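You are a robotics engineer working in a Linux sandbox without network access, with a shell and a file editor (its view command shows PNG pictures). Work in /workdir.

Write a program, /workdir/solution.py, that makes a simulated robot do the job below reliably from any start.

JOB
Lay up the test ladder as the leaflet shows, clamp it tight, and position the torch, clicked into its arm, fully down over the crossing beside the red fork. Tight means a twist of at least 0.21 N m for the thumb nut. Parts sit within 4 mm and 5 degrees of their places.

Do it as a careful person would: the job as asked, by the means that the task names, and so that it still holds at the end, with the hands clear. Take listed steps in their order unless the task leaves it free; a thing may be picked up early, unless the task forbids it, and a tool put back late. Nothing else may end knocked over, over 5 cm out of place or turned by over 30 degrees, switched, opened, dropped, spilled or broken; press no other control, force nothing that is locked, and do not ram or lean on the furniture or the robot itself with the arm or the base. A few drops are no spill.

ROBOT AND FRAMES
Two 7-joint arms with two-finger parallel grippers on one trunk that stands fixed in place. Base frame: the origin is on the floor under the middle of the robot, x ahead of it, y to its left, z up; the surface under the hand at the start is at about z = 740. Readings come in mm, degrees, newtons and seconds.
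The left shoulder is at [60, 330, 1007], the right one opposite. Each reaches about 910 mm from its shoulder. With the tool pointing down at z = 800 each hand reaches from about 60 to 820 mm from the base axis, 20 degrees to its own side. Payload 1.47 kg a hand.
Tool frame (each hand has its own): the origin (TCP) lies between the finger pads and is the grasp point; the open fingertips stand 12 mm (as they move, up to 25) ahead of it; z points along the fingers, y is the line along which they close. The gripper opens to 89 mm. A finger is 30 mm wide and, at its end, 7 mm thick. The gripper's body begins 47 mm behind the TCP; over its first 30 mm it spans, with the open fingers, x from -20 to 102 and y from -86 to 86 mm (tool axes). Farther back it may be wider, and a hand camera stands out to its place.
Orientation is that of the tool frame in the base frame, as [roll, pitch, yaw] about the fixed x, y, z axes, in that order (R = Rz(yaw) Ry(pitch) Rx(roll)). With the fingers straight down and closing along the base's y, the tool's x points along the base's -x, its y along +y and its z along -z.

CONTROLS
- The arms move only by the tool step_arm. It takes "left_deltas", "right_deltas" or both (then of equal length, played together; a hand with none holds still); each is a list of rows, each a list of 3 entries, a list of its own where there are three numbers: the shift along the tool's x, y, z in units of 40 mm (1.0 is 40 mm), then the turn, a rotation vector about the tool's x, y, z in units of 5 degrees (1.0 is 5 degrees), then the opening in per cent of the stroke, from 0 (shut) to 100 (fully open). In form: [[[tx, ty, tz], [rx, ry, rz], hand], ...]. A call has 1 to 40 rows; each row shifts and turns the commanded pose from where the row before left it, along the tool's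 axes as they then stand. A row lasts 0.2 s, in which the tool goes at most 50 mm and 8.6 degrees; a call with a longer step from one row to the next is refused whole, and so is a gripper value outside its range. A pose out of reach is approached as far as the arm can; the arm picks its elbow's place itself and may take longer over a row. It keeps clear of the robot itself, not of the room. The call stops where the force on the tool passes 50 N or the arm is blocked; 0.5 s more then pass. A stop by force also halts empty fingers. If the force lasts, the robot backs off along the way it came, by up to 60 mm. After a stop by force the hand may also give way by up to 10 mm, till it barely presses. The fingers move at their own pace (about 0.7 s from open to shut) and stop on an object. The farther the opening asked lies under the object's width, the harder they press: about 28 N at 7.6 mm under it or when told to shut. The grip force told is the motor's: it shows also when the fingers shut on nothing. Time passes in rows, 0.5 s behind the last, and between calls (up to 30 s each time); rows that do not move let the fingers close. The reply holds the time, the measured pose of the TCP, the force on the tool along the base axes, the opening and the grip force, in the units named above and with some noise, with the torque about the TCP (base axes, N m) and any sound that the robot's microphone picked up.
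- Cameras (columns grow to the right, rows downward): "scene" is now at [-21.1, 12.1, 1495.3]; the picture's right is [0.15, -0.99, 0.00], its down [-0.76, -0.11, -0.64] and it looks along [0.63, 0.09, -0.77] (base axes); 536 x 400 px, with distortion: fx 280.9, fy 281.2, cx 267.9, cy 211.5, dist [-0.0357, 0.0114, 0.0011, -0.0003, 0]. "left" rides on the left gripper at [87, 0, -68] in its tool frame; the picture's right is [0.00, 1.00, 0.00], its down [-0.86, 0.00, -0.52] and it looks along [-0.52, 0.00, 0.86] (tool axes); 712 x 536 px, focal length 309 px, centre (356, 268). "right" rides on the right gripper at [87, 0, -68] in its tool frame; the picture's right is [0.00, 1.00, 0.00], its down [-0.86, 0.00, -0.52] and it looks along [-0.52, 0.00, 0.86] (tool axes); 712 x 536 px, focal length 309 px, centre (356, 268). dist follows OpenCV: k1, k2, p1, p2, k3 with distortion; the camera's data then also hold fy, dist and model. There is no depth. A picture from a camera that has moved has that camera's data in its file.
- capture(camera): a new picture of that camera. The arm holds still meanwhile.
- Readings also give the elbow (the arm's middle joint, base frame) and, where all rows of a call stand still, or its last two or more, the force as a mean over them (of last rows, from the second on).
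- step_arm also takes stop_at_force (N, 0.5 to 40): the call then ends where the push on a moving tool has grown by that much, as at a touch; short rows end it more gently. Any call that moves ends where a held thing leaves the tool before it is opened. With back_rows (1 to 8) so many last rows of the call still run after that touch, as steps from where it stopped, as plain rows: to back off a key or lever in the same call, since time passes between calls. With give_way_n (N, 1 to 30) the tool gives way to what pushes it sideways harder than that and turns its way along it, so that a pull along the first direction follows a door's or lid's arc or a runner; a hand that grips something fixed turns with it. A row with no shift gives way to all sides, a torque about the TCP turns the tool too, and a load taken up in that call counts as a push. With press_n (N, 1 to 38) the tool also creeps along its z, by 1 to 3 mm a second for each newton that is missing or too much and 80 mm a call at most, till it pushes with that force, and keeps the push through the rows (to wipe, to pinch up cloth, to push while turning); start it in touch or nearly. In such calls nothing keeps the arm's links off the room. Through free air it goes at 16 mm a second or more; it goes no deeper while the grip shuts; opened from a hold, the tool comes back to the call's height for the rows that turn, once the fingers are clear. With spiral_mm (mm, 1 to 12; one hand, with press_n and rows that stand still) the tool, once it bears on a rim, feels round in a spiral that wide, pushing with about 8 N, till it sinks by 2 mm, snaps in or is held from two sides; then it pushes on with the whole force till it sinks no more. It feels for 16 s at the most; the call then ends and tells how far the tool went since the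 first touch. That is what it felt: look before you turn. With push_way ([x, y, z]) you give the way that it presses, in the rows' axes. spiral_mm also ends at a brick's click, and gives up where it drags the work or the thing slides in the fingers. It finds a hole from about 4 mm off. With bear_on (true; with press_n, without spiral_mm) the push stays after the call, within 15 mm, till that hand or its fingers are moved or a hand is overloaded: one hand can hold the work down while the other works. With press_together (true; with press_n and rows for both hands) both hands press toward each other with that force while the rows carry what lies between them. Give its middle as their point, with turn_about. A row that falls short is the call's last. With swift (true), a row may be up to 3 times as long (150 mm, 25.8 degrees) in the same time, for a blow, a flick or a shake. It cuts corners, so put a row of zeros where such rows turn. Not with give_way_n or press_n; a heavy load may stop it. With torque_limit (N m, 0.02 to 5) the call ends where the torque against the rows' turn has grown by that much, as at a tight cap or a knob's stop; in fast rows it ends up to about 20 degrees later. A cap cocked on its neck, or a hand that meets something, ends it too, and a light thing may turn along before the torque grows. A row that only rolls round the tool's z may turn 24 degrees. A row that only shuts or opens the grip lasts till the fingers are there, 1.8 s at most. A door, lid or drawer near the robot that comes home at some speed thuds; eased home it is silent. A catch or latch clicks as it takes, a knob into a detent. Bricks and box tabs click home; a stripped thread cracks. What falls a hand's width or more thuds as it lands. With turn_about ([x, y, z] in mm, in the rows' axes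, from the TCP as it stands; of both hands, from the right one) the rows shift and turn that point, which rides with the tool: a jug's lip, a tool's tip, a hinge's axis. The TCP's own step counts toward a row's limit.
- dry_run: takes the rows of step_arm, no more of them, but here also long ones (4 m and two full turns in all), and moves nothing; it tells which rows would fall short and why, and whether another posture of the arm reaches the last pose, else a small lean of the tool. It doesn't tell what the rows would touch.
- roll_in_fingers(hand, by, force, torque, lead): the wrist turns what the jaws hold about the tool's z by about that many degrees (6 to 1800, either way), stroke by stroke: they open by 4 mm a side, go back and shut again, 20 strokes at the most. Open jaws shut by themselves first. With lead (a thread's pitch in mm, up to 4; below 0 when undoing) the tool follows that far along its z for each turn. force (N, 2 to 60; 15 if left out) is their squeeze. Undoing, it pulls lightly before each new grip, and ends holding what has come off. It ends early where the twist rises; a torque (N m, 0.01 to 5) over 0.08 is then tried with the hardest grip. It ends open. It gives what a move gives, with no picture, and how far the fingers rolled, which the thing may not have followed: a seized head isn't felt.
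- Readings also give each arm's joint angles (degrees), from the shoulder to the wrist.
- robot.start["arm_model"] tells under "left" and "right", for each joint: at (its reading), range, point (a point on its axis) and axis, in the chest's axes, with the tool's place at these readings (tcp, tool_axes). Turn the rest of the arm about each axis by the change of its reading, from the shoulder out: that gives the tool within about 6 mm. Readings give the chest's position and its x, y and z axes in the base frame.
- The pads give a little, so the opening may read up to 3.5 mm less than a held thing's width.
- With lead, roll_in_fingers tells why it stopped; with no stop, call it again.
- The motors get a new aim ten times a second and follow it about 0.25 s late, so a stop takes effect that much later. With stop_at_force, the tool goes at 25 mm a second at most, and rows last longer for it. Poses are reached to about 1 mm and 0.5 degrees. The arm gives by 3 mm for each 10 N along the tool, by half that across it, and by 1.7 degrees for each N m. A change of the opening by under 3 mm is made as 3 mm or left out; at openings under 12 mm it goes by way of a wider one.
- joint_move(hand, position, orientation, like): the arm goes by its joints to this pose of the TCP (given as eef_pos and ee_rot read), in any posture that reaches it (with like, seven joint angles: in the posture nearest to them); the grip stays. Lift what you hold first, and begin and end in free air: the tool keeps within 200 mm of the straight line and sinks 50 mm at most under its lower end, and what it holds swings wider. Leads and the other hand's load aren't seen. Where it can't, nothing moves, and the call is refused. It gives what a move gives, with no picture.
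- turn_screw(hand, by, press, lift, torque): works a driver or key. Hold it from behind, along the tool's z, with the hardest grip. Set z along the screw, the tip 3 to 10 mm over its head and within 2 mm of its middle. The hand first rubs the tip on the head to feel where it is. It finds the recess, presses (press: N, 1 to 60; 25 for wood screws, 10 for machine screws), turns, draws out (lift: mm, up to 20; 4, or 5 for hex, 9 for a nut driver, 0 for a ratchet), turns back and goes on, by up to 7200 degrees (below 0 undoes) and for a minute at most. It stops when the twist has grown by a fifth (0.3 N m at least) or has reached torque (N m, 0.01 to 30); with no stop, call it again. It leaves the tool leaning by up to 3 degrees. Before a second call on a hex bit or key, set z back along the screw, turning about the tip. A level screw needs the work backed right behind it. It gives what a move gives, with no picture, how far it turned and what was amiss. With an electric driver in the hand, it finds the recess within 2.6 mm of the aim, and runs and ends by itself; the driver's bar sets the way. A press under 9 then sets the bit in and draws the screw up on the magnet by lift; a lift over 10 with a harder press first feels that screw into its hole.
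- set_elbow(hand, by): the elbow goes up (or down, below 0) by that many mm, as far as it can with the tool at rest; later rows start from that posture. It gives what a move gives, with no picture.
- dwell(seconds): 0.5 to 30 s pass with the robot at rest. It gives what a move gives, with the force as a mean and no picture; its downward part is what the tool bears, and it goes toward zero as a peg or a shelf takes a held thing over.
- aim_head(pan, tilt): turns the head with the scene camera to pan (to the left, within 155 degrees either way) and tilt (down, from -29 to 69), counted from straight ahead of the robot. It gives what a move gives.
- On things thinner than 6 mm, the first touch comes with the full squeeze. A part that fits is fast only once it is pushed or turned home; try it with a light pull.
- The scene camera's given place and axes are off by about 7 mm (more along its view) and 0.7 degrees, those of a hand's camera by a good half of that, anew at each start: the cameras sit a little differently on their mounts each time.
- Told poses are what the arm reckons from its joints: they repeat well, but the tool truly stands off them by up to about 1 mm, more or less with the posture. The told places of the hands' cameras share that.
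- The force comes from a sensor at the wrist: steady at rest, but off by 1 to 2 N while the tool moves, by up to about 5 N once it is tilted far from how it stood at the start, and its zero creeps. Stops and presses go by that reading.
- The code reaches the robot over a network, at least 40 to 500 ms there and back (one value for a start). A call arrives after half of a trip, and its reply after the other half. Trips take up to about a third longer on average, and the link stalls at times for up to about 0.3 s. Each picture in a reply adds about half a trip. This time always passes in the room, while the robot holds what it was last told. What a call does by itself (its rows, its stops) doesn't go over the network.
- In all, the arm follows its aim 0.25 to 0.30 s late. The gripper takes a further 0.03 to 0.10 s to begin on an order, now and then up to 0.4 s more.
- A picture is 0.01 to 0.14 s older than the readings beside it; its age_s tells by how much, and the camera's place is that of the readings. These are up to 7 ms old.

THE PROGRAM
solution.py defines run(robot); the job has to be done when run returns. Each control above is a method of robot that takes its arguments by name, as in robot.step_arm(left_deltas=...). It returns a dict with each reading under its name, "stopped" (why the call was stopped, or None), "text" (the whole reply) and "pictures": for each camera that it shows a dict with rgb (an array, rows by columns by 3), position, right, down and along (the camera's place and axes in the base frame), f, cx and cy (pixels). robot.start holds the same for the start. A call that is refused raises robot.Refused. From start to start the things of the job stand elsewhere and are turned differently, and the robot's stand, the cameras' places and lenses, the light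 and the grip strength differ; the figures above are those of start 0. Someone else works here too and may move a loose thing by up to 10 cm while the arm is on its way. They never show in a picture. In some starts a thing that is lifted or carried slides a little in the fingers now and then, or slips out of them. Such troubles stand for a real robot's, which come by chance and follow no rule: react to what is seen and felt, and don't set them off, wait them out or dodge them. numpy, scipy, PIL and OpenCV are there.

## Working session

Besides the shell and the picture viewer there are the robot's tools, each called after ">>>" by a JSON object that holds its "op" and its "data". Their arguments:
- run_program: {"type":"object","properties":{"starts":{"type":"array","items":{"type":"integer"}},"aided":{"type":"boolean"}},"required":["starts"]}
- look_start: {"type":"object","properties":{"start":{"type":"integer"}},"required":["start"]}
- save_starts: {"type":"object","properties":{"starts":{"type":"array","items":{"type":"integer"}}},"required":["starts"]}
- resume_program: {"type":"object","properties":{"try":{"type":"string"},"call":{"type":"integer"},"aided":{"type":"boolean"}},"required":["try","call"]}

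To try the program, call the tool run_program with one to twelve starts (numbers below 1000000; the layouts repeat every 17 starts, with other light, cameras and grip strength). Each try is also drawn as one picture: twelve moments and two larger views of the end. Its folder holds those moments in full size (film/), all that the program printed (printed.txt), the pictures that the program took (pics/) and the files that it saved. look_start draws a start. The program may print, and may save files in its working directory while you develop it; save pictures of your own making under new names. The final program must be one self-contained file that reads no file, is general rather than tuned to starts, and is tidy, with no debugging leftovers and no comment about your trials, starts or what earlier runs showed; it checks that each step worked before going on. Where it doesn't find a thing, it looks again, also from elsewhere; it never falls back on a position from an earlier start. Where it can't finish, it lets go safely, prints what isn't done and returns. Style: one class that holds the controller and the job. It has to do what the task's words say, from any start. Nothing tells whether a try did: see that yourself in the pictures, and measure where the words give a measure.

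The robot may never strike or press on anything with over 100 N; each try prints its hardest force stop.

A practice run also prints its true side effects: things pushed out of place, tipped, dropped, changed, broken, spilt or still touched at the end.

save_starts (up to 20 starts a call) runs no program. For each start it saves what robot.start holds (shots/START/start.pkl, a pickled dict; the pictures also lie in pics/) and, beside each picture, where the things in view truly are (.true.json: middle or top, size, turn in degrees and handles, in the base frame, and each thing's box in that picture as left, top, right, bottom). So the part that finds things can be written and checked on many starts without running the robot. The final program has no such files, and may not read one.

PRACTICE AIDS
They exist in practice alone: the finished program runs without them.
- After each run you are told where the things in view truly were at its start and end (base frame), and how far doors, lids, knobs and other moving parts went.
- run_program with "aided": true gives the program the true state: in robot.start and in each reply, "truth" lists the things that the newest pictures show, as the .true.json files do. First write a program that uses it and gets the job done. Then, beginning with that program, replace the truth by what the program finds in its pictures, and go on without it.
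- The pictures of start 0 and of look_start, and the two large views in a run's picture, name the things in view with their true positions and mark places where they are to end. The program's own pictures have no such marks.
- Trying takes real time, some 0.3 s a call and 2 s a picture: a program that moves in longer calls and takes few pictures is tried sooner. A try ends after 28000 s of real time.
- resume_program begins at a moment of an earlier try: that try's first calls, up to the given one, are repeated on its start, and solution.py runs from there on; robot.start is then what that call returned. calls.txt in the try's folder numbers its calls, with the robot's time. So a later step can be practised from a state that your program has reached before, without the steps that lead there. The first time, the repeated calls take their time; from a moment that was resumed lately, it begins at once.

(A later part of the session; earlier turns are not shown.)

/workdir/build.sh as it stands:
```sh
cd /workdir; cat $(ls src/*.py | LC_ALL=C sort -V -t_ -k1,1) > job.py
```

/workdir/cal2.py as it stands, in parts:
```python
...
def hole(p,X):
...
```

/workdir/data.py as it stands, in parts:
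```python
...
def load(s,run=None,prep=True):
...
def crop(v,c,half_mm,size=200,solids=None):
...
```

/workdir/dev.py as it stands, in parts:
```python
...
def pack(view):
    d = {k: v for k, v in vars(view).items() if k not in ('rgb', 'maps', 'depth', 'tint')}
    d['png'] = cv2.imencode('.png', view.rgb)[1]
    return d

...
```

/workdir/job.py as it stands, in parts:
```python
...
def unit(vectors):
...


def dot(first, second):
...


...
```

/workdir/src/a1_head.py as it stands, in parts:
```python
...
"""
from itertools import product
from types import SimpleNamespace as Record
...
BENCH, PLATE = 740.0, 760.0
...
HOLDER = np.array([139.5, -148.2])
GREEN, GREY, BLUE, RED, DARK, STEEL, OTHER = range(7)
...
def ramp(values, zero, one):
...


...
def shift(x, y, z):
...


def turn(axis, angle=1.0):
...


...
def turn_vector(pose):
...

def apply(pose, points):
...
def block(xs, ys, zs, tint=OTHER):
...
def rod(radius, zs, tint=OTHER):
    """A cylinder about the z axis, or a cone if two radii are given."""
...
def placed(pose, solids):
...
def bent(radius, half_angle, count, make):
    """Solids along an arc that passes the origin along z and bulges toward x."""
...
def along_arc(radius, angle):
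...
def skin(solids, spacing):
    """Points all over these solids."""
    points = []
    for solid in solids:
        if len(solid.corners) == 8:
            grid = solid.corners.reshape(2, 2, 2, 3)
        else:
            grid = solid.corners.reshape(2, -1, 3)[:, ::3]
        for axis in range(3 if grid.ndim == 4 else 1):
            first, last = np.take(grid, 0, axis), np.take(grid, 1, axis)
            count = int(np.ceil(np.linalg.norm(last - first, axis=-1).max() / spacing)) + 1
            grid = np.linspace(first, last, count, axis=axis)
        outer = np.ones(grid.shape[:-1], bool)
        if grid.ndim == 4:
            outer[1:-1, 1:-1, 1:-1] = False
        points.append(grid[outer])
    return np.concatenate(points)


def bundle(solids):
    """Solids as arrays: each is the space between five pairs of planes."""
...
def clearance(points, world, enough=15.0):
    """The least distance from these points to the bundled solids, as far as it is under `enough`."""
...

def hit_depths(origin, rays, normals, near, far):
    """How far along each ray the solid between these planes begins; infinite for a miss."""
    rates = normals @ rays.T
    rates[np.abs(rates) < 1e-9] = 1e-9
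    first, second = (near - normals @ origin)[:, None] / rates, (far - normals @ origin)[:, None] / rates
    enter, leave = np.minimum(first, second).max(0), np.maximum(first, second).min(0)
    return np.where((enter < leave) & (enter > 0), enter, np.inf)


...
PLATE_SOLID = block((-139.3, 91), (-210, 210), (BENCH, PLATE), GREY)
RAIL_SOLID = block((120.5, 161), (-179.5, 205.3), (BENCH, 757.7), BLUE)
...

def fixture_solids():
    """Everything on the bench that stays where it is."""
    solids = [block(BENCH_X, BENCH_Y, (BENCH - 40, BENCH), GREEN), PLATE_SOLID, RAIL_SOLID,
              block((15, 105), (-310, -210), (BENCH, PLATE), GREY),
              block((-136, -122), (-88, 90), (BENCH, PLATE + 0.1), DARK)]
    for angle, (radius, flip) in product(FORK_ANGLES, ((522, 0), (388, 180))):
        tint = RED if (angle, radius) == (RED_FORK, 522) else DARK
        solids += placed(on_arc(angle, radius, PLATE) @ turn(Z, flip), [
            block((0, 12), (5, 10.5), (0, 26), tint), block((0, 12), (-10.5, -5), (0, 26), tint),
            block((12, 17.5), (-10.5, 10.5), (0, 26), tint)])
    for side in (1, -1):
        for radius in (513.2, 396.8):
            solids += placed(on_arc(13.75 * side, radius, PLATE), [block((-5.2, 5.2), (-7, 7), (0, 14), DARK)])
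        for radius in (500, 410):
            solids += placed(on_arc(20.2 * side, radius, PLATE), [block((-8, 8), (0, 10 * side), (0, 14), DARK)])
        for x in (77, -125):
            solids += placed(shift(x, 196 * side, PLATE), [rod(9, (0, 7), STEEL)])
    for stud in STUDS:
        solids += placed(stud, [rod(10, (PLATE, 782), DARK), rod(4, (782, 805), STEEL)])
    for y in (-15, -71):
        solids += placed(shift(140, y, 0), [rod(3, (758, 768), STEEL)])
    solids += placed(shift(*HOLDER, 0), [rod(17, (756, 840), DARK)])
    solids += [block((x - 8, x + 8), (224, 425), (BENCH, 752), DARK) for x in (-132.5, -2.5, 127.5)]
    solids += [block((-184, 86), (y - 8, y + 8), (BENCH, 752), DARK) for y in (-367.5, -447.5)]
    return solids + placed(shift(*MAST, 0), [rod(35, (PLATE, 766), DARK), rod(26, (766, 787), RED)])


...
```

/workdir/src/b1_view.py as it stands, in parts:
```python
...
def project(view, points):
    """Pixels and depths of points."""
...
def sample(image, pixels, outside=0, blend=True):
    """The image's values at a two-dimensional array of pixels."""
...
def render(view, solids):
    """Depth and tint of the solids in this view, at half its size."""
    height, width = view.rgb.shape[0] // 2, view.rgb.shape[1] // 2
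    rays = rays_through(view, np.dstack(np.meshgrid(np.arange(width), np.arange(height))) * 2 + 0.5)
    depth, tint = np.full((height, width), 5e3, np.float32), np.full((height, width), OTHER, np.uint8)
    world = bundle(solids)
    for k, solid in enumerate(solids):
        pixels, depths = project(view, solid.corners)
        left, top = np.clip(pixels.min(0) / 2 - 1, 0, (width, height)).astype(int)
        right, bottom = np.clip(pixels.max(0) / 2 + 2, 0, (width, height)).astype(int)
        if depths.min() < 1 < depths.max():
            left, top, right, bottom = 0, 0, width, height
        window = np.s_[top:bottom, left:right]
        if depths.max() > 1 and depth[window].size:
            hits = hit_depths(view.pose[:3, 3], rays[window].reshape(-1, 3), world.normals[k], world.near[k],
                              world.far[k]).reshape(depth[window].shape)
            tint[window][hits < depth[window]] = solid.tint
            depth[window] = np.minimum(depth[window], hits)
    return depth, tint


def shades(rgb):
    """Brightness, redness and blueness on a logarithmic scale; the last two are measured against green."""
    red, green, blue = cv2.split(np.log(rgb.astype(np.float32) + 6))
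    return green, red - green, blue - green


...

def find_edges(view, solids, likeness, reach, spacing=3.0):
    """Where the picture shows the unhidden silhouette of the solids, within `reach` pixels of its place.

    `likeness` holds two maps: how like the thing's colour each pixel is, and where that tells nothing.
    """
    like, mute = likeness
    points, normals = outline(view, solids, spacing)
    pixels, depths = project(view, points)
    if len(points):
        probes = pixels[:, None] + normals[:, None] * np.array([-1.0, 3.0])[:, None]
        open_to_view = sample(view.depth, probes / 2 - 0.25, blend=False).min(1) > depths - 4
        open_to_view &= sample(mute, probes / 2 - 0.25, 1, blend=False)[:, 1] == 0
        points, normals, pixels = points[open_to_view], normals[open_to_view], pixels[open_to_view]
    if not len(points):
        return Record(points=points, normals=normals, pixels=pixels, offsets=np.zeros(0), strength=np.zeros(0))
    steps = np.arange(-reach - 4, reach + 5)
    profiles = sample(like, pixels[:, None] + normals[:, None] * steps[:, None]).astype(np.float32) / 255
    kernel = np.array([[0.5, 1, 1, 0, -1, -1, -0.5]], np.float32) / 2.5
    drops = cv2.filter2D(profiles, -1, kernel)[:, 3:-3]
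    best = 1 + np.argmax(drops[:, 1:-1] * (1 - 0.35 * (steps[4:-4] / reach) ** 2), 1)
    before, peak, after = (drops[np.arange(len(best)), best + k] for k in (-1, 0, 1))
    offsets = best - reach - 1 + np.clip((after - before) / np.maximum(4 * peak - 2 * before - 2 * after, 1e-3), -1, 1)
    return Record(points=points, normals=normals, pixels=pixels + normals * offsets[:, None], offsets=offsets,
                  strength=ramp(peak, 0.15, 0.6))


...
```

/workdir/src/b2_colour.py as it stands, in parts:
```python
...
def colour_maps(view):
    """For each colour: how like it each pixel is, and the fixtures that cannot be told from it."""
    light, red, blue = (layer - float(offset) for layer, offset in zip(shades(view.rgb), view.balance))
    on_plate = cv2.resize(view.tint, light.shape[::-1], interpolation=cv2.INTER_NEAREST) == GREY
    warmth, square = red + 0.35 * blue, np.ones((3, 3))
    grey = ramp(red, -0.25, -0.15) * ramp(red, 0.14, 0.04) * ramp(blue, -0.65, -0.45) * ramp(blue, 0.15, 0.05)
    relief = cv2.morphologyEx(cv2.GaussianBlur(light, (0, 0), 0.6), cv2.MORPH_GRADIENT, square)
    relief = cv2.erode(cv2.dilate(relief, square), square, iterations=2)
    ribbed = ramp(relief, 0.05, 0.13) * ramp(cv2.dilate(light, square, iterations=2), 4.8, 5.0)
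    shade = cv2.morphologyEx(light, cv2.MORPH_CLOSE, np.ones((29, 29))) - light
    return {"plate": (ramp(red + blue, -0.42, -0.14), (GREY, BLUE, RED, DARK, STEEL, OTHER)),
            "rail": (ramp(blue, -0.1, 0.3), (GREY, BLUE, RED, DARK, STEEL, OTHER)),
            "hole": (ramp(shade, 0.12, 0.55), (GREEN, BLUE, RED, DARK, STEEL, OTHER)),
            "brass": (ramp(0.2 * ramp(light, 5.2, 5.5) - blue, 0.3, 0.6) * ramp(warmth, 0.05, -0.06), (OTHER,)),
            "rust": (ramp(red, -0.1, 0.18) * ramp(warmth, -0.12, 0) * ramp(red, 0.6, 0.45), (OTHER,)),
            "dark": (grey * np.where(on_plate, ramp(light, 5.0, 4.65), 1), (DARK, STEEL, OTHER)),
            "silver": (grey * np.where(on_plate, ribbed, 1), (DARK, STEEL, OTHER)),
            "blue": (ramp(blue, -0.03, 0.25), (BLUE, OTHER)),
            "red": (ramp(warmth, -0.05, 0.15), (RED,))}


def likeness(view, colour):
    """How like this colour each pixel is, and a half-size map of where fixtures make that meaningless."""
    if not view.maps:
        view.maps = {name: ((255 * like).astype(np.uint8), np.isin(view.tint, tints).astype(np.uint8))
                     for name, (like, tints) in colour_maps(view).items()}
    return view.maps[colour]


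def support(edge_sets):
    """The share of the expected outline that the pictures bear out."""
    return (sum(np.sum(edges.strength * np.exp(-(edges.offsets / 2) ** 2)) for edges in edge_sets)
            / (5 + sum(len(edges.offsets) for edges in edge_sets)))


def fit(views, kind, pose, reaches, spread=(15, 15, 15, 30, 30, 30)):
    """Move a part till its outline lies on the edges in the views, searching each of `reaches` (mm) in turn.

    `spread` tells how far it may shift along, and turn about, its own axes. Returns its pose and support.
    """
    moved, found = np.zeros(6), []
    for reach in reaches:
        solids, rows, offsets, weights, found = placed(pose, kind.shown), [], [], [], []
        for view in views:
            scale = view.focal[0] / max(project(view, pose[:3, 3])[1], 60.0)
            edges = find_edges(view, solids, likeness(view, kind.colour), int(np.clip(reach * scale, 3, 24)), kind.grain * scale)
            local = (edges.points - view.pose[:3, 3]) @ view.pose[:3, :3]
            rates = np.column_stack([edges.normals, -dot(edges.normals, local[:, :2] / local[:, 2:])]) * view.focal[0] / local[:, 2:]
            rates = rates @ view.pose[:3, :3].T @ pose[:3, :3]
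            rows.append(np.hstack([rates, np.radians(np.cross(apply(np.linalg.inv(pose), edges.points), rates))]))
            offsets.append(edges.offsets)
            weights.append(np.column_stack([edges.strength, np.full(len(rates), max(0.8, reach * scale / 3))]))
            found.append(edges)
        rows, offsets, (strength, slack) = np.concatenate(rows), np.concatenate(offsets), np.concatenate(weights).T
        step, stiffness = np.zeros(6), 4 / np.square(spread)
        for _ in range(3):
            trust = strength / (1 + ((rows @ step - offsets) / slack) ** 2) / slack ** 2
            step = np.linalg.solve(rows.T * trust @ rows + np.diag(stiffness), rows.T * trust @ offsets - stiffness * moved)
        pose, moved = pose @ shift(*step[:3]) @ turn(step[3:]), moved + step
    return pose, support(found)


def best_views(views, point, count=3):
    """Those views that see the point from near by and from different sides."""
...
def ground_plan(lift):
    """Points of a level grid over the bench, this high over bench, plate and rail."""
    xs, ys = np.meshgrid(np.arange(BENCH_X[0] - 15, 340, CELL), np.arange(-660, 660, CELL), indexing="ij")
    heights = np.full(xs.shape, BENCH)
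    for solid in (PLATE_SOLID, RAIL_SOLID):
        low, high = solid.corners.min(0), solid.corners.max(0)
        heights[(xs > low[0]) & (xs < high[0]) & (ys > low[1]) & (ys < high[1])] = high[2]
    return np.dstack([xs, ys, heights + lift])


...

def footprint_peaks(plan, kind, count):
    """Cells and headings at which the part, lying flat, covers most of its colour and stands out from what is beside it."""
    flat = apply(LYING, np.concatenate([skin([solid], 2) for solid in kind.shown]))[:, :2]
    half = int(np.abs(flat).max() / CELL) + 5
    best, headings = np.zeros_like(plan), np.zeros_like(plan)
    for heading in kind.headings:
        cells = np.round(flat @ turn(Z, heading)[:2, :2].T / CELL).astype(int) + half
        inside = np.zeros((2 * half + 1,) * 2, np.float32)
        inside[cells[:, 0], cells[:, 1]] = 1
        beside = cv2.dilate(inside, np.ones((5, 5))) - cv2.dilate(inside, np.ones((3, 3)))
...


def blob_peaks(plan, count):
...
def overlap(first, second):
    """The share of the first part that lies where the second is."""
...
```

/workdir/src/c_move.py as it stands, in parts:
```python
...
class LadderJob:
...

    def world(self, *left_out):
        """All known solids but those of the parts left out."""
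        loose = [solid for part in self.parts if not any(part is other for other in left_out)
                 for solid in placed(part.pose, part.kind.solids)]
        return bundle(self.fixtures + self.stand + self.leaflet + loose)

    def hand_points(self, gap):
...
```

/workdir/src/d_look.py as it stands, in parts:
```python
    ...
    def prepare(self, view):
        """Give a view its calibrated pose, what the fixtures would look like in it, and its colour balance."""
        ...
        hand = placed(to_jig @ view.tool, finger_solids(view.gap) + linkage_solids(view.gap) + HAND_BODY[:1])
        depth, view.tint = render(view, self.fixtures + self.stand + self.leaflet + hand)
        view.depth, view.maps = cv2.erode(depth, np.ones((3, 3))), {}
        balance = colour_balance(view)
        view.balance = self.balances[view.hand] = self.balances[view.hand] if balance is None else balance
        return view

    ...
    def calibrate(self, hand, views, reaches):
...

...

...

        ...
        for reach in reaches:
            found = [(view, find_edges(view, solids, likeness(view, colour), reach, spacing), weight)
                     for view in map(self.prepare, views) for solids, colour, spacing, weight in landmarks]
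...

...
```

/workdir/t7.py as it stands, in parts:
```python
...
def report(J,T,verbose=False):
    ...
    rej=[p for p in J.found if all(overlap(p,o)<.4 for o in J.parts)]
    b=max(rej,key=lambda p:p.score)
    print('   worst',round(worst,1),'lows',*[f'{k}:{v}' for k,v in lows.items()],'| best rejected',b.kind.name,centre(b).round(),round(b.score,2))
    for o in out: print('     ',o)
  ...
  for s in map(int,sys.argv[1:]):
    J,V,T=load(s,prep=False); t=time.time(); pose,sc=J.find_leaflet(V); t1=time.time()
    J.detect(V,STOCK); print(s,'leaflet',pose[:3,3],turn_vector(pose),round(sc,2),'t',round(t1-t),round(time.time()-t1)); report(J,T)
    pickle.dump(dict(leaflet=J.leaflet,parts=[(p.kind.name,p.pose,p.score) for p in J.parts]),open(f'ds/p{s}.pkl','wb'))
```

View /workdir/v/a.png

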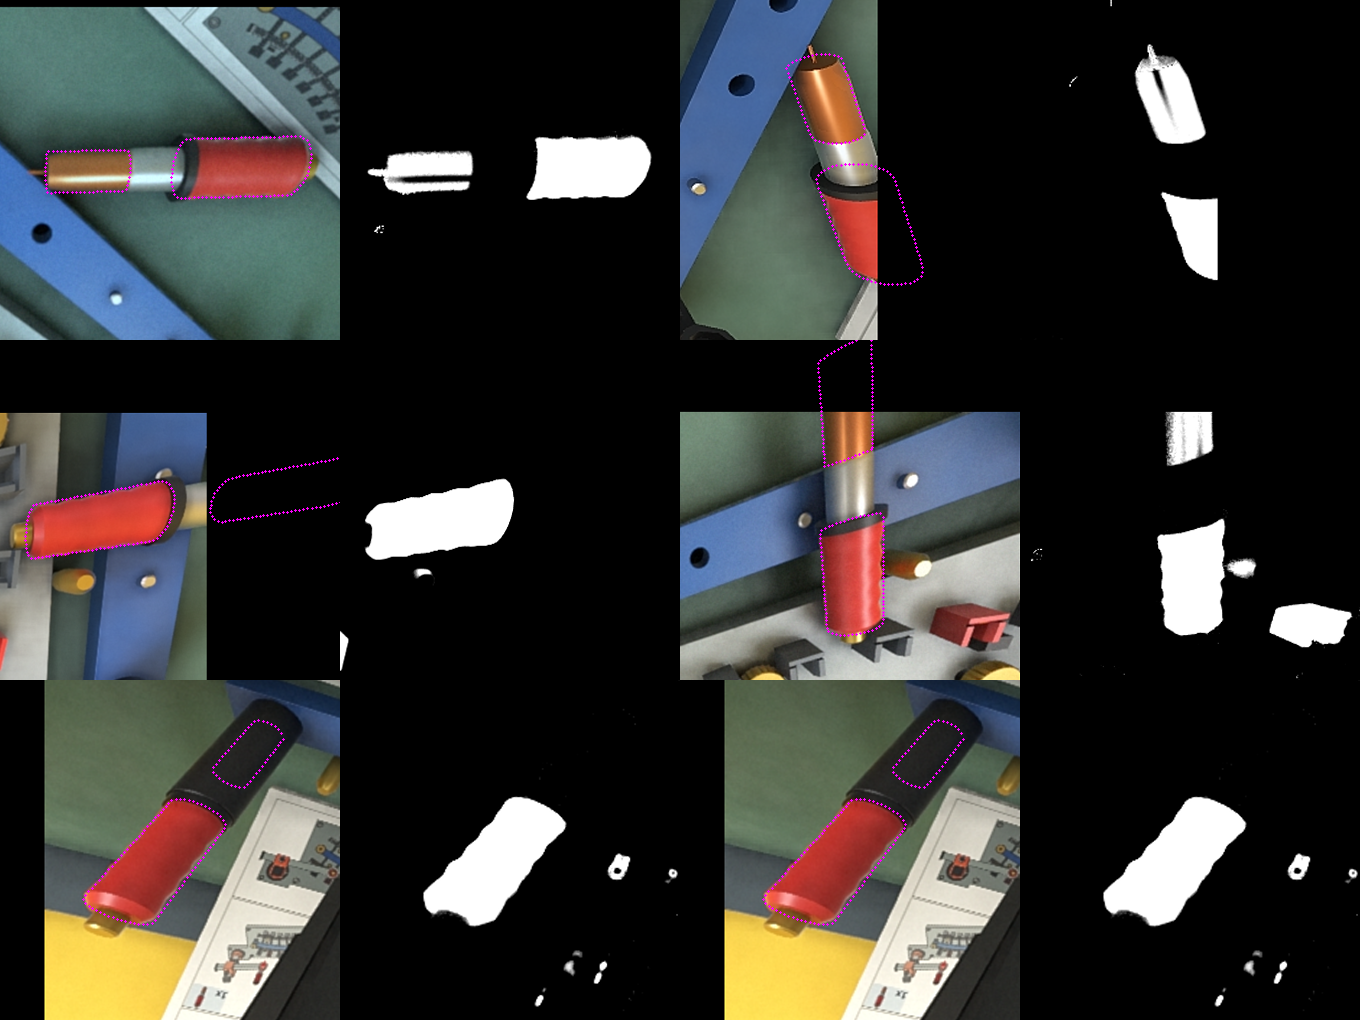

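```bash
cd /workdir; python3 - <<'E'
import re
def sub(f,a,b,n=1):
    s=open(f).read(); assert s.count(a)>=1,(f,a); open(f,'w').write(s.replace(a,b) if n==0 else s.replace(a,b,n))
sub('src/a1_head.py','block((-136, -122), (-88, 90), (BENCH, PLATE + 0.1), DARK)','block((-139, -119), (-94, 96), (BENCH, PLATE + 0.1), DARK)')
sub('src/a1_head.py','''

def fixture_solids():''','''

def ground_height(xs, ys):
    heights = np.full(np.shape(xs), BENCH)
    for solid in (PLATE_SOLID, RAIL_SOLID):
        low, high = solid.corners.min(0), solid.corners.max(0)
        heights = np.where((xs > low[0]) & (xs < high[0]) & (ys > low[1]) & (ys < high[1]), high[2], heights)
    return heights


def fixture_solids():''')
# views
sub('src/b1_view.py','''def shades(rgb):''','''def hide_behind(view, solids):
    """Note in a view what these solids hide."""
    depth, tint = render(view, solids)
    view.tint = np.where(depth < view.depth + 5, tint, view.tint)
    view.depth = np.minimum(view.depth, cv2.erode(depth, np.ones((3, 3))))


def shades(rgb):''')
sub('src/b1_view.py','''    world = bundle(solids)
    for k, solid in enumerate(solids):''','''    for solid in solids:''')
sub('src/b1_view.py','''            hits = hit_depths(view.pose[:3, 3], rays[window].reshape(-1, 3), world.normals[k], world.near[k],
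                              world.far[k]).reshape(depth[window].shape)
''','''            hits = hit_depths(view.pose[:3, 3], rays[window].reshape(-1, 3), solid).reshape(depth[window].shape)
''')
sub('src/a1_head.py','''def hit_depths(origin, rays, normals, near, far):
    """How far along each ray the solid between these planes begins; infinite for a miss."""
    rates = normals @ rays.T
    rates[np.abs(rates) < 1e-9] = 1e-9
    first, second = (near - normals @ origin)[:, None] / rates, (far - normals @ origin)[:, None] / rates
''','''def hit_depths(origin, rays, solid):
    """How far along each ray the solid begins; infinite for a miss."""
    spans, rates = solid.normals @ (solid.corners - origin).T, solid.normals @ rays.T
    rates[np.abs(rates) < 1e-9] = 1e-9
    first, second = spans.min(1, keepdims=True) / rates, spans.max(1, keepdims=True) / rates
''')
sub('src/b1_view.py','''def find_edges(view, solids, likeness, reach, spacing=3.0):
    """Where the picture shows the unhidden silhouette of the solids, within `reach` pixels of its place.

    `likeness` holds two maps: how like the thing's colour each pixel is, and where that tells nothing.
    """
    like, mute = likeness
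''','''def find_edges(view, solids, colour, reach, spacing, slack=2.0):
    """Where the picture shows the unhidden silhouette of the solids, within `reach` pixels of its place."""
    like, mute = likeness(view, colour)
''')
sub('src/b1_view.py','''        return Record(points=points, normals=normals, pixels=pixels, offsets=np.zeros(0), strength=np.zeros(0))
''','''        nothing = np.zeros(0)
        return Record(points=points, normals=normals, pixels=pixels, offsets=nothing, strength=nothing, borne=nothing)
''')
sub('src/b1_view.py','''    return Record(points=points, normals=normals, pixels=pixels + normals * offsets[:, None], offsets=offsets,
                  strength=ramp(peak, 0.15, 0.6))
''','''    strength = ramp(peak, 0.15, 0.6)
    return Record(points=points, normals=normals, pixels=pixels + normals * offsets[:, None], offsets=offsets,
                  strength=strength, borne=strength * np.exp(-(offsets / slack) ** 2))
''')
sub('src/d_look.py','find_edges(view, solids, likeness(view, colour), reach, spacing)','find_edges(view, solids, colour, reach, spacing)')
sub('src/d_look.py','''        depth, view.tint = render(view, self.fixtures + self.stand + self.leaflet + hand)
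        view.depth, view.maps = cv2.erode(depth, np.ones((3, 3))), {}
''','''        depth, tint = render(view, self.fixtures + self.stand + self.leaflet + hand)
        view.depth, view.tint = view.bare = cv2.erode(depth, np.ones((3, 3))), tint
        view.maps = {}
''')
sub('dev.py',"('rgb', 'maps', 'depth', 'tint')","('rgb', 'maps', 'depth', 'tint', 'bare')")
s=open('src/b2_colour.py').read()
s=s.replace('cv2.resize(view.tint, light','cv2.resize(view.bare[1], light')
a=s.index('def likeness(view'); b=s.index('def fit(')
s=s[:a]+'''def likeness(view, colour):
    """How like this colour each pixel is, and a half-size map of where known things make that meaningless."""
    if not view.maps:
        view.maps = {name: ((255 * like).astype(np.uint8), np.isin(np.arange(256), tints).astype(np.uint8))
                     for name, (like, tints) in colour_maps(view).items()}
    like, mute = view.maps[colour]
    return like, cv2.LUT(view.tint, mute)


def colour_at(view, colour, points):
    """How like the colour the view shows a two-dimensional array of points, and which of them it tells about."""
    like, mute = likeness(view, colour)
    pixels, depths = project(view, points)
    seen = (sample(view.depth, pixels / 2 - 0.25, blend=False) > depths - 8) & (depths > 30)
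    return sample(like, pixels) / 255, seen & (sample(mute, pixels / 2 - 0.25, 1, blend=False) == 0)


def support(edge_sets):
    """The share of the expected outline that the pictures bear out."""
    return sum(edges.borne.sum() for edges in edge_sets) / (5 + sum(len(edges.borne) for edges in edge_sets))


def slide(views, kind, pose, span=70):
    """Shift a long part along itself to where it covers most of its colour; also tells how well it is covered."""
    half = int(kind.half)
    line = apply(pose, spine(kind, np.arange(-half - span, half + span + 1)))[None]
    likes, seen = np.array([colour_at(view, kind.colour, line) for view in views])[:, :, 0].transpose(1, 0, 2)
    gains, counts = (np.convolve(values.sum(0), np.ones(2 * half + 1), "valid") for values in ((likes - 0.5) * seen, seen))
    best = int(np.median(np.flatnonzero(gains >= gains.max() - 1)))
    return pose @ along(kind, best - span), 0.5 + gains[best] / (counts[best] + 5)


'''+s[b:]
s=s.replace('''            edges = find_edges(view, solids, likeness(view, kind.colour), int(np.clip(reach * scale, 3, 24)), kind.grain * scale)
''','''            edges = find_edges(view, solids, kind.colour, int(np.clip(reach * scale, 3, 24)), kind.grain * scale,
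                               max(2.0, 1.3 * scale))
''')
a=s.index('    heights = np.full(xs.shape, BENCH)'); b=s.index('def footprint_peaks')
s=s[:a]+'''    return np.dstack([xs, ys, ground_height(xs, ys) + lift])


def colour_plan(views, colour, ground):
    """How like the colour the views show each point of the ground plan; steep, near views count most."""
    total, weight = np.zeros((2, *ground.shape[:2]), np.float32)
    for view in views:
        like, seen = colour_at(view, colour, ground)
        distances = np.linalg.norm(ground - view.pose[:3, 3], axis=-1)
        share = seen * ((view.pose[2, 3] - ground[..., 2]) / distances) ** 6 * (250 / distances) ** 2
        total += share * like
        weight += share
    return total / (weight + 0.02)


'''+s[b:]
open('src/b2_colour.py','w').write(s)
E
cat > src/a2_kinds.py <<'E'


# ---------------------------------------------------------------- the loose parts

LYING = turn(X, 90)


def make_kind(name, colour, solids, half, shown=None, bend=1e5, sunk=-np.inf, grain=2.5, **traits):
    """A kind of part. Its z axis runs along it, `half` each way, and `shown` are the solids that have its colour.

    What is below `sunk` may stand in a hole.
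    """
    points = skin(solids, 4)
    return Record(name=name, colour=colour, solids=solids, half=half, shown=shown or solids, bend=bend, grain=grain,
                  points=points, body=points[points[:, 2] > sunk], **traits)


def along(kind, distance):
    return along_arc(kind.bend, np.degrees(distance / kind.bend))


def spine(kind, distances):
    angles = np.asarray(distances) / kind.bend
    return kind.bend * np.column_stack([np.cos(angles) - 1, 0 * angles, np.sin(angles)])


def make_bar(name, colour, radius):
    return make_kind(name, colour, bent(radius, 20, 10, lambda zs: rod(7, zs)), radius * np.radians(20), bend=radius,
                     grain=5, headings=range(0, 360, 3))


def tipped(angle, height, count):
    """Poses over the origin, with the axis this far from upright toward all sides."""
    return [shift(0, 0, height) @ turn(Z, 360 * k / count) @ turn(Y, angle) for k in range(count)]


PIN = make_kind("pin", "brass", [rod((4, 5), (-23, -20)), rod(5, (-20, -7)), rod(7, (-7, 15)), rod((7, 4), (15, 23))], 23,
                sunk=-6, grain=2,
                likely=tipped(0, 23, 1) + tipped(0, 7, 1) + tipped(90, 7, 8) + tipped(49, 18, 6) + tipped(180, 23, 1))
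NUT = make_kind("nut", "brass", [rod(8.5, (-8.5, -3.5)), rod(14.2, (-3.5, 8.5))], 8.5,
                likely=tipped(0, 8.5, 1) + tipped(180, 8.5, 1) + tipped(50, 13, 5) + tipped(90, 14, 6) + tipped(130, 13, 5))
RUNG = make_kind("rung", "silver", [rod(4, (-77.5, 77.5))], 77.5, grain=2, headings=range(0, 180, 3))
LONG_BAR, SHORT_BAR = make_bar("long bar", "rust", 500), make_bar("short bar", "dark", 410)
STRAP = make_kind("strap", "blue", bent(455, 21, 10, lambda zs: block((-11.5, 11.5), (-5, 5), zs)) + [
    solid for angle in (21, -21) for solid in placed(along_arc(455, angle) @ turn(X, 90), [rod(11.5, (-5, 5))])],
    178, bend=455, grain=4, headings=range(0, 360, 3))
TORCH_NOZZLE, TORCH_GRIP = [rod((8.5, 10), (-65, -58)), rod(10, (-58, -24))], [rod(14, (7, 61)), rod((14, 10), (61, 65))]
TORCH = make_kind("torch", "red", [rod(1, (-75.5, -65)), *TORCH_NOZZLE, rod(10, (-24, 2)), rod(16.5, (2, 7)), *TORCH_GRIP,
                                   rod(6.5, (65, 75.5))], 75.5, TORCH_NOZZLE + TORCH_GRIP, sunk=3, headings=range(0, 360, 10))
LEAFLET = make_kind("leaflet", "plate", placed(turn(Y, 30), [block((0, 60), (-210, 210), (0, 305))]), 0,
                    placed(turn(Y, 30), [block((0, 1), (y, y + 140), (0, 90)) for y in (-210, -70, 70)]), grain=6)
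STOCK = ((TORCH, 1), (STRAP, 1), (LONG_BAR, 1), (SHORT_BAR, 1), (RUNG, 7), (NUT, 2), (PIN, 4))
IN_HOLDER = shift(*HOLDER, 837.5)
E
cat > src/f_find.py <<'E'

    # ------------------------------------------------------------ finding the parts

    def find_leaflet(self, views):
        guess, self.leaflet = self.leaflet, []
        near = best_views([self.prepare(view) for view in views], np.array([240, 230, 750]), 2)
        near += best_views(views, np.array([240, -70, 750]), 2)
        pose, score = max((fit(near, LEAFLET, shift(x, y, BENCH), (25, 25, 12, 6, 3), (80, 80, 0.5, 0.1, 0.1, 15))
                           for x, y in product((225, 255, 285), (50, 90, 130))), key=lambda found: found[1])
        self.leaflet = placed(pose, LEAFLET.solids) if score > 0.25 else guess
        for view in views:
            self.prepare(view)

    def cover(self, views, *left_out):
        """Note in the views what the known parts hide, but for those left out."""
        for view in views:
            view.depth, view.tint = view.bare
            hide_behind(view, self.loose_solids(*left_out))
        return views

    def measure(self, views, guesses):
        """The part that fits the views best, starting from guesses of its kind and pose."""
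        kind, pose = guesses[0]
        sights = apply(pose, spine(kind, kind.half * np.array([0.6, -0.6] if kind.half > 50 else [0])))
        chosen = zip_longest(*(best_views(views, point, 5 - len(sights)) for point in sights))
        views = list({id(view): view for view in chain(*chosen) if view}.values())
        if not views:
            return Record(kind=kind, pose=pose, score=0.0)
        ground, others = bundle(self.fixtures), self.world()

        def tried(kind, pose, reaches, count=None, **wishes):
            pose, score = fit(views[:count], kind, pose, reaches, **wishes)
            sunk = -clearance(apply(pose, kind.body), ground, 2)
            afloat = clearance(apply(pose, kind.points), others, 8)
            return Record(kind=kind, pose=pose, score=score - 0.05 * max(0, sunk - 1.5) - 0.015 * max(0, afloat - 1.5))

        def refined(kind, pose):
            if kind.half < 50 or kind is TORCH:
                return tried(kind, pose, (4, 2.5, 1.5, 1.5))
            pose, filled = slide(views, kind, fit(views, kind, pose, (5, 3))[0])
            part = tried(kind, pose, (4, 3, 2, 1.5))
            part.score *= ramp(filled, 0.3, 0.8)
            return part

        rough = sorted((tried(kind, pose, (10, 7, 4), 4) for kind, pose in guesses), key=lambda part: -part.score)
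        best = max((refined(part.kind, part.pose) for part in rough[:4]), key=lambda part: part.score)
        if best.kind is NUT:
            x, y = best.pose[:2, 3]
            flat = [tried(NUT, shift(x, y, ground_height(x, y)) @ pose, (5, 3, 1.5, 1.5), spread=(9, 9, 0.1, 0.1, 0.1, 0.1))
                    for pose in NUT.likely[:2]]
            flat = max(flat, key=lambda part: part.score)
            best = flat if flat.score > best.score - 0.12 else best
        best.score *= 1.0 if len(views) > 1 else 0.8
        return best

    def missing(self, kind):
        return sum(count for other, count in STOCK if other is kind) - sum(part.kind is kind for part in self.parts)

    def candidates(self, views, colour, lift):
        """Fits of the missing parts wherever the views show this colour this high over the ground."""
        kinds = [kind for kind, _ in STOCK if kind.colour == colour and self.missing(kind)]
        if not kinds:
            return []
        ground, wanted = ground_plan(lift), sum(map(self.missing, kinds))
        plan = colour_plan(views, colour, ground)
        if colour == "brass":
            guesses = [[(kind, shift(*ground[cell] - 8 * Z) @ pose) for kind in (PIN, NUT) for pose in kind.likely]
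                       for cell in blob_peaks(plan, 2 * wanted + 2)]
        else:
            guesses = [[(kinds[0], shift(*ground[cell]) @ turn(Z, heading + flip) @ LYING) for flip in (0, 180)[:1 + (colour == "red")]]
                       for cell, heading in footprint_peaks(plan, kinds[0], 2 * wanted + 2)]
        if colour == "red":
            guesses.append([(TORCH, IN_HOLDER)])
        return [self.measure(views, group) for group in guesses]

    def detect(self, views):
        """Add to the known parts those missing ones that these views show, the surest first."""
        self.cover(views)
        self.found = []
        for lift, needed in ((8, 0.65), (17, 0.6), (30, 0.6), (8, 0.5)):
            for colour in ("red", "blue", "rust", "dark", "silver", "brass"):
                for part in sorted(self.candidates(views, colour, lift), key=lambda part: -part.score):
                    self.found.append(part)
                    if part.score > needed and self.missing(part.kind) and all(overlap(part, other) < 0.4 for other in self.parts):
                        self.parts.append(part)
                        for view in views:
                            hide_behind(view, placed(part.pose, part.kind.solids))
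E
python3 - <<'E'
def sub(f,a,b,n=1):
    s=open(f).read(); assert s.count(a)>=1,(f,a); open(f,'w').write(s.replace(a,b,n))
sub('/workdir/src/a1_head.py','from itertools import product','from itertools import chain, product, zip_longest')
sub('/workdir/src/c_move.py','''    def world(self, *left_out):
        """All known solids but those of the parts left out."""
        loose = [solid for part in self.parts if not any(part is other for other in left_out)
                 for solid in placed(part.pose, part.kind.solids)]
        return bundle(self.fixtures + self.stand + self.leaflet + loose)
''','''    def loose_solids(self, *left_out):
        return [solid for part in self.parts if not any(part is other for other in left_out)
                for solid in placed(part.pose, part.kind.solids)]

    def world(self, *left_out):
        """All known solids but those of the parts left out."""
        return bundle(self.fixtures + self.stand + self.leaflet + self.loose_solids(*left_out))
''')
sub('/workdir/t7.py',"pose,sc=J.find_leaflet(V); t1","J.find_leaflet(V); t1")
sub('/workdir/t7.py',"J.detect(V,STOCK); print(s,'leaflet',pose[:3,3],turn_vector(pose),round(sc,2),'t',round(t1-t),round(time.time()-t1))","J.detect(V); print(s,'t',round(time.time()-t1),end='')")
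sub('/workdir/t7.py',"b=max(rej,key=lambda p:p.score)","b=max(rej or [Record(kind=PIN,pose=np.eye(4),score=0)],key=lambda p:p.score)")
sub('/workdir/t7.py',"*[f'{k}:{v}' for k,v in lows.items()]","*[f'{k[:2]}:{v}' for k,v in lows.items() if v<.75]")
E
cat > all7.sh <<'E'
export OMP_NUM_THREADS=1 OPENBLAS_NUM_THREADS=1; sh build.sh; (python3 t7.py 0 1 2 3 4 5 6 7 8 > /tmp/a.txt 2>&1 &  python3 t7.py 9 10 11 12 13 14 15 16 > /tmp/b.txt 2>&1; wait); cat /tmp/a.txt /tmp/b.txt | cut -c1-190
E
sh all7.sh
```

```text
0 t 19   worst 1.7 lows pi:0.74 nu:0.63 | best rejected rung [ 300. -154.  742.] 0.58
      MISS rung [  -8. -398.  756.] t0
      nut [124. -13. 767.] t5 err [-0.1  0.3 -0.7] tilt 0 sc 0.63
      FALSE rung [ 287. -163.  784.] 0.80
      FALSE torch [ 139. -148.  839.] 0.51
1 t 16   worst 6.7 lows nu:0.73 | best rejected rung [ 333. -131.  741.] 0.37
      torch [ 141. -150.  837.] t0 err [ 1.8 -2.9  5.8] tilt 1 sc 0.76
2 t 16   worst 1.7 lows pi:0.74 nu:0.69 to:0.63 | best rejected torch [-129.  466.  758.] 0.28
3 t 16   worst 1.7 lows | best rejected torch [ 145. -152.  836.] 0.37
      strap [ -4. 266. 757.] t0 err [-1.   1.2  0.2] tilt 4 sc 0.85
      MISS torch [ 141. -151.  837.] t0
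4 t 17   worst 1.8 lows pi:0.72 | best rejected rung [ 301. -173.  761.] 0.75
      MISS rung [  35. -432.  756.] t0
      FALSE rung [ 266. -168.  813.] 0.80
      FALSE torch [ 142. -147.  837.] 0.64
5 t 18   worst 1.2 lows pi:0.69 | best rejected pin [-37. 243. 754.] 0.2
      FALSE torch [ 143. -150.  836.] 0.69
6 t 21   worst 6.0 lows pi:0.7 ru:0.62 to:0.58 | best rejected pin [ 112. -253.  760.] 0.27
      torch [ 141. -150.  837.] t0 err [-0.9  5.   3.2] tilt 5 sc 0.58
7 t 16   worst 2.8 lows | best rejected rung [298. -52. 745.] 0.61
      nut [-69. -51. 768.] t0 err [-0.5  0.3  2.1] tilt 9 sc 0.79
      torch [ 141. -150.  837.] t0 err [ 2.8 -0.3  0.3] tilt 4 sc 0.80
8 t 22   worst 3.5 lows pi:0.61 nu:0.73 to:0.73 | best rejected pin [ 112. -279.  758.] 0.26
      pin [141.  45. 765.] t0 err [-1.4 -3.1 -0.7] tilt 13 sc 0.61
      rung [ 169. -420.  744.] t0 err [ 0.7  0.6 -2.7] tilt 0 sc 0.80
9 t 16   worst 2.2 lows pi:0.68 | best rejected torch [-85. 515. 767.] 0.19
      FALSE torch [ 144. -153.  837.] 0.50
10 t 16   worst 1.4 lows pi:0.68 | best rejected pin [ 111. -275.  757.] 0.28
      FALSE torch [ 143. -150.  836.] 0.68
11 t 23   worst 6.6 lows pi:0.71 nu:0.56 to:0.65 | best rejected pin [-68. 260. 752.] 0.34
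      nut [ 118. -217.  753.] t45 err [ 0.4  2.3 -0.3] tilt 45 sc 0.56
      torch [ 141. -151.  837.] t0 err [0.7 4.7 4.6] tilt 5 sc 0.65
12 t 15   worst 2.0 lows pi:0.7 lo:0.67 | best rejected pin [  74. -140.  771.] 0.11
      FALSE torch [ 141. -150.  840.] 0.62
13 t 26   worst 2.3 lows sh:0.69 nu:0.55 to:0.61 | best rejected pin [262. -47. 761.] 0.33
      short bar [ -3. 486. 747.] t0 err [-2.1  0.4 -0.6] tilt 5 sc 0.69
      rung [-175. -339.  753.] t7 err [-0.4 -2.3  0.2] tilt 6 sc 0.87
      nut [ 128. -225.  748.] t0 err [1.  0.  0.5] tilt 0 sc 0.55
      nut [ 229. -200.  748.] t0 err [0.3 0.1 1.7] tilt 10 sc 0.79
14 t 15   worst 6.8 lows nu:0.7 | best rejected pin [ 229. -198.  751.] 0.64
      pin [-163.   90.  763.] t0 err [-0.9  1.4  1.5] tilt 2 sc 0.89
      long bar [ 73. 387. 756.] t25 err [-4.5  1.3 -0.9] tilt 27 sc 0.81
      strap [ -4. 266. 757.] t0 err [0.4 2.2 0.8] tilt 1 sc 0.87
      torch [ 141. -151.  837.] t0 err [ 2.8 -1.8  5.9] tilt 1 sc 0.75
15 t 26   worst 2.4 lows pi:0.53 nu:0.6 to:0.56 | best rejected pin [ 66. -35. 794.] 0.23
      pin [100. -64. 763.] t0 err [-1.1  0.9 -0.6] tilt 176 sc 0.53
      torch [140. -33. 774.] t90 err [-2.3  0.8  0.2] tilt 90 sc 0.56
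16 t 17   worst 4.9 lows to:0.6 | best rejected nut [  86. -133.  805.] 0.22
      nut [  14. -348.  754.] t57 err [ 1.1  0.8 -0.1] tilt 52 sc 0.77
      torch [ 141. -150.  837.] t0 err [-1.1  3.7  3. ] tilt 4 sc 0.60
```

```bash
cd /workdir; cat > ed.py <<'E'
def sub(f,a,b,n=1):
    f='/workdir/'+f if '/' in f or f.endswith('.py') else [g for g in __import__('glob').glob(f'/workdir/src/{f}*.py')][0]
    s=open(f).read(); assert s.count(a)>=1,(f,a); assert n!=1 or s.count(a)==1,('many',f,a); open(f,'w').write(s.replace(a,b))
E
python3 - <<'E'
from ed import sub
sub('f_','''        if best.kind is NUT:
            x, y = best.pose[:2, 3]
            flat = [tried(NUT, shift(x, y, ground_height(x, y)) @ pose, (5, 3, 1.5, 1.5), spread=(9, 9, 0.1, 0.1, 0.1, 0.1))
                    for pose in NUT.likely[:2]]
            flat = max(flat, key=lambda part: part.score)
            best = flat if flat.score > best.score - 0.12 else best
''','''        x, y = best.pose[:2, 3]
        upright = [shift(x, y, ground_height(x, y)) @ pose for pose in best.kind.likely[:2]] if best.kind in (PIN, NUT) else []
        upright += [IN_HOLDER] if best.kind is TORCH else []
        for pose in upright:
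            part = tried(best.kind, pose, (5, 3, 1.5, 1.5), spread=(9, 9, 0.1, 0.1, 0.1, 0.1))
            part.score += 0.1
            best = max(best, part, key=lambda part: part.score)
''')
sub('f_','best.kind in (PIN, NUT)','best.kind.colour == "brass"')
sub('f_','ground, others = bundle(self.fixtures), self.world()','ground, others = bundle(self.fixtures), bundle(self.fixtures + self.stand + self.loose_solids(*left_out))')
sub('f_','def measure(self, views, guesses):','def measure(self, views, guesses, *left_out):')
sub('f_','others, 8)','others, 15)')
sub('f_','0.015 * max(0, afloat - 1.5)','0.02 * max(0, afloat - 1.5)')
sub('a2','[block((0, 60), (-210, 210), (0, 305))]','[block((-2, 60), (-228, 228), (0, 305))]')
E
sh all7.sh
```

```text
0 t 19   worst 1.8 lows nu:0.73 | best rejected torch [-97. 475. 757.] 0.24
      nut [124. -13. 767.] t5 err [-0.1  0.3 -0.7] tilt 0 sc 0.73
      FALSE torch [ 139. -148.  839.] 0.51
1 t 16   worst 6.7 lows | best rejected pin [  98. -199.  747.] 0.22
      torch [ 141. -150.  837.] t0 err [ 1.8 -2.9  5.8] tilt 1 sc 0.76
2 t 17   worst 1.7 lows to:0.72 | best rejected pin [ 113. -226.  747.] 0.25
3 t 17   worst 2.4 lows to:0.62 | best rejected pin [  60. -115.  767.] 0.25
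      strap [ -4. 266. 757.] t0 err [-1.   1.2  0.2] tilt 4 sc 0.85
      torch [ 141. -151.  837.] t0 err [2.4 0.2 0.5] tilt 0 sc 0.62
4 t 20   worst 1.8 lows | best rejected pin [ 113. -257.  747.] 0.29
      FALSE torch [ 142. -147.  837.] 0.63
5 t 18   worst 1.2 lows | best rejected pin [ 114. -228.  747.] 0.21
      FALSE torch [ 137. -148.  838.] 0.81
6 t 21   worst 7.3 lows pi:0.71 to:0.64 | best rejected pin [ 113. -232.  747.] 0.27
      nut [-118.   11.  768.] t0 err [ 0.7 -1.1  7.1] tilt 149 sc 0.87
7 t 16   worst 2.8 lows | best rejected rung [  11. -373.  747.] 0.4
      rung [-165. -389.  756.] t0 err [ 1.5 -0.5  1.9] tilt 0 sc 0.87
      nut [-69. -51. 768.] t0 err [-0.5  0.3  2.1] tilt 9 sc 0.79
      torch [ 141. -150.  837.] t0 err [ 2.8 -0.3  0.3] tilt 4 sc 0.80
8 t 19   worst 3.8 lows pi:0.64 nu:0.7 | best rejected pin [ 113. -287.  747.] 0.31
      rung [ 169. -420.  744.] t0 err [ 0.7  0.6 -2.7] tilt 0 sc 0.81
      nut [ 215. -208.  748.] t0 err [ 0.4 -0.6  3.7] tilt 174 sc 0.70
      torch [ 141. -150.  837.] t0 err [-2.6  1.6  0.5] tilt 0 sc 0.87
9 t 18   worst 2.2 lows | best rejected torch [-85. 515. 767.] 0.19
      FALSE torch [ 140. -150.  837.] 0.58
10 t 16   worst 1.3 lows | best rejected pin [ 113. -236.  747.] 0.31
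      FALSE torch [ 143. -150.  836.] 0.68
11 t 24   worst 6.6 lows nu:0.57 to:0.65 | best rejected pin [-67. 257. 747.] 0.41
      nut [ 118. -217.  753.] t45 err [ 0.4  2.3 -0.3] tilt 45 sc 0.57
      torch [ 141. -151.  837.] t0 err [0.7 4.7 4.6] tilt 5 sc 0.65
12 t 16   worst 1.7 lows pi:0.74 lo:0.67 | best rejected pin [ 113. -247.  747.] 0.2
      short bar [ -4. 327. 759.] t0 err [-0.3  0.6  1.6] tilt 4 sc 0.80
      FALSE torch [ 138. -148.  838.] 0.89
13 t 17   worst 2.3 lows sh:0.7 nu:0.65 to:0.61 | best rejected torch [256. -40. 754.] 0.5
      short bar [ -3. 486. 747.] t0 err [-2.   0.4 -0.5] tilt 4 sc 0.70
      rung [-175. -339.  753.] t7 err [-0.4 -2.3  0.2] tilt 6 sc 0.87
14 t 15   worst 6.8 lows | best rejected pin [ 236. -204.  747.] 0.7
      long bar [ 73. 387. 756.] t25 err [-4.5  1.3 -0.9] tilt 27 sc 0.81
      strap [ -4. 266. 757.] t0 err [0.4 2.2 0.8] tilt 1 sc 0.87
      torch [ 141. -151.  837.] t0 err [ 2.8 -1.9  5.9] tilt 1 sc 0.75
15 t 28   worst 2.3 lows pi:0.55 nu:0.7 to:0.57 | best rejected pin [ 115. -261.  747.] 0.25
      pin [100. -64. 763.] t0 err [-0.2  0.6 -0. ] tilt 0 sc 0.55
      torch [140. -33. 774.] t90 err [-2.3  0.4  0.1] tilt 89 sc 0.57
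16 t 18   worst 2.1 lows to:0.62 | best rejected pin [ 114. -231.  747.] 0.26
      nut [  14. -348.  754.] t57 err [ 1.1  0.8 -0.1] tilt 52 sc 0.77
```

```bash
cd /workdir; cat > t8.py <<'E'
from data import *
rows=[]
for s,c in ((6,[-118,11,768]),(8,[215,-208,748]),(14,[236,-204,747]),(14,[75,247,748])):
    J,V,T=load(s,prep=False); J.find_leaflet(V); c=np.array(c,float)
    vs=best_views(V,c,4); row=[]
    for v in vs:
        row.append(crop(v,c,26,160,placed(shift(*c)@shift(0,0,.5),NUT.shown)))
        w=Record(**vars(v)); w.rgb=np.dstack([likeness(v,'brass')[0]]*3); row.append(crop(w,c,26,160))
    rows.append(np.hstack((row*4)[:8]))
cv2.imwrite('v/a.png',np.vstack(rows))
E
python3 t8.py && echo ok
```

```text
ok
```

View /workdir/v/a.png

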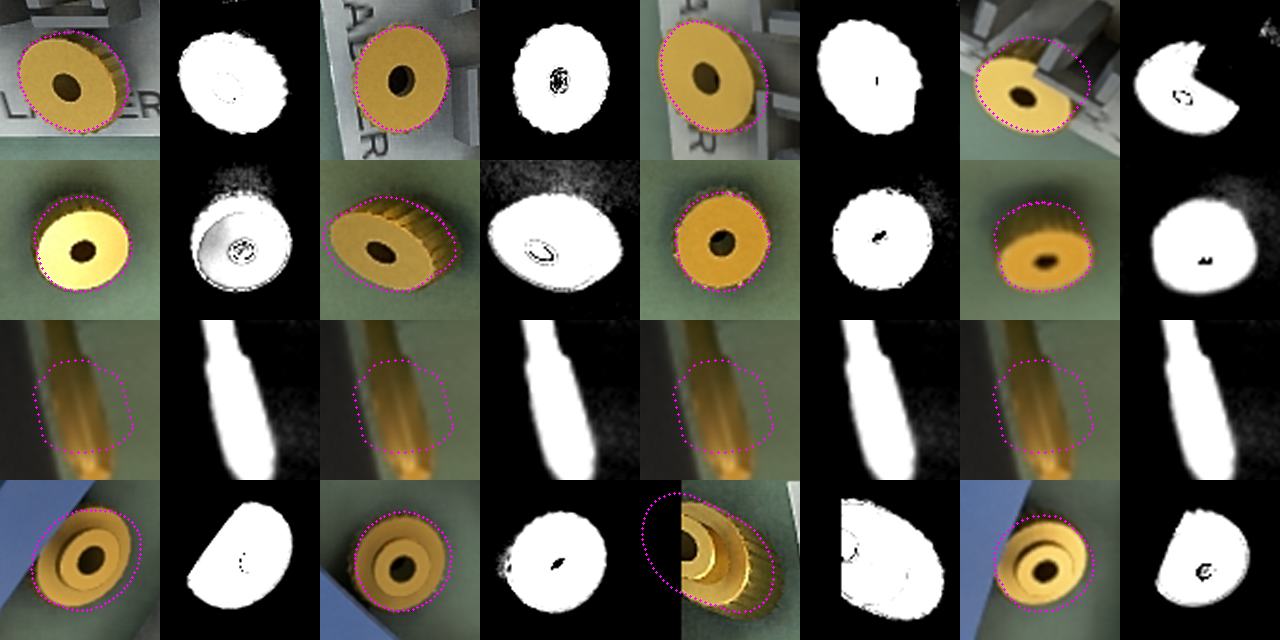

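```bash
cd /workdir; python3 - <<'E'
from ed import sub
sub('b2','''def best_views(''','''def wrong_side_up(views, pose):
    """How much the faces that a nut shows speak against this pose: its top is plain, its underside has a collar."""
    angles, radii = np.meshgrid(np.radians(np.arange(0, 360, 20)), np.arange(6.0, 12.1))
    votes = []
    for view in views:
        facing = dot(unit(view.pose[:3, 3] - pose[:3, 3]), pose[:3, 2])
        face = apply(pose, np.dstack([radii * np.cos(angles), radii * np.sin(angles), 0 * radii + (8.5 if facing > 0 else -5)]))
        like, seen = colour_at(view, "brass", face)
        if abs(facing) > 0.6 and np.mean(seen & (like > 0.5)) > 0.6:
            light = shades(sample(view.rgb, project(view, face)[0]))[0]
            steps = np.abs(light[2:] - light[:-2]).max(0)[(seen & (like > 0.5)).mean(0) > 0.7]
            rough = ramp(np.median(steps), 0.05, 0.09) if len(steps) else 0.5
            votes.append(rough if facing > 0 else 1 - rough)
    return np.mean(votes) if votes else 0.3


def best_views(''')
sub('f_','''            return Record(kind=kind, pose=pose, score=score - 0.05''','''            score -= 0.25 * wrong_side_up(views[:count], pose) if kind is NUT else 0
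            return Record(kind=kind, pose=pose, score=score - 0.05''')
E
sh build.sh; cat > t8.py <<'E'
from data import *
import job
for s in range(17):
    J,V,T=load(s); out=[]
    for t in T:
        if t['name']=='thumb nut' and t['tilt'] in (0,180):
            P=shift(*t['c'])@shift(0,0,.5)@turn(X,t['tilt']); o=[]
            P=fit(best_views(V,t['c'],4),NUT,P,(3,2),spread=(9,9,.1,.1,.1,.1))[0]
            for v in best_views(V,t['c'],4):
                pose=P
                angles, radii = np.meshgrid(np.radians(np.arange(0, 360, 20)), np.arange(6.0, 12.1))
                facing = dot(unit(v.pose[:3, 3] - pose[:3, 3]), pose[:3, 2])
                face = apply(pose, np.dstack([radii * np.cos(angles), radii * np.sin(angles), 0 * radii + (8.5 if facing > 0 else -5)]))
                like, seen = colour_at(v, "brass", face)
                if abs(facing) > 0.6 and np.mean(seen & (like > 0.5)) > 0.6:
                    light = shades(sample(v.rgb, project(v, face)[0]))[0]
                    steps = np.abs(light[2:] - light[:-2]).max(0)[(seen & (like > 0.5)).mean(0) > 0.7]
                    o.append(int(1000*np.median(steps)))
            out.append((t['tilt'],o))
    print(s,out)
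E
python3 t8.py
```

```text
0 [(0, [15, 23, 18, 14])]
1 [(0, [21, 29]), (0, [15, 26])]
2 [(0, [23, 24, 25]), (0, [19, 19, 13, 15])]
3 [(0, [15, 13, 11, 13]), (0, [15, 14, 22])]
4 [(0, [11, 15, 25, 22]), (0, [25, 22, 3, 9])]
5 [(0, [20, 3, 16, 18]), (0, [25, 21, 21])]
6 [(0, [12, 16, 19, 17]), (0, [19, 28, 12, 9])]
7 [(0, [17, 13, 7, 19]), (0, [21, 16, 22, 20])]
8 [(0, [13, 9, 18, 21]), (0, [])]
9 [(0, [18, 20, 19]), (0, [27, 13, 20, 24])]
10 [(0, [23, 19, 14, 15]), (0, [16, 20, 16, 14])]
11 [(0, [9, 14, 14, 13])]
12 [(0, [17, 19, 21, 17]), (0, [26, 28, 7, 11])]
13 [(0, [31, 13, 14, 50]), (0, [])]
14 [(0, [30, 15, 18, 16]), (180, [229, 256, 260, 220])]
15 [(0, [20, 24, 24, 13]), (0, [29, 23])]
16 [(0, [14, 3, 13])]
```

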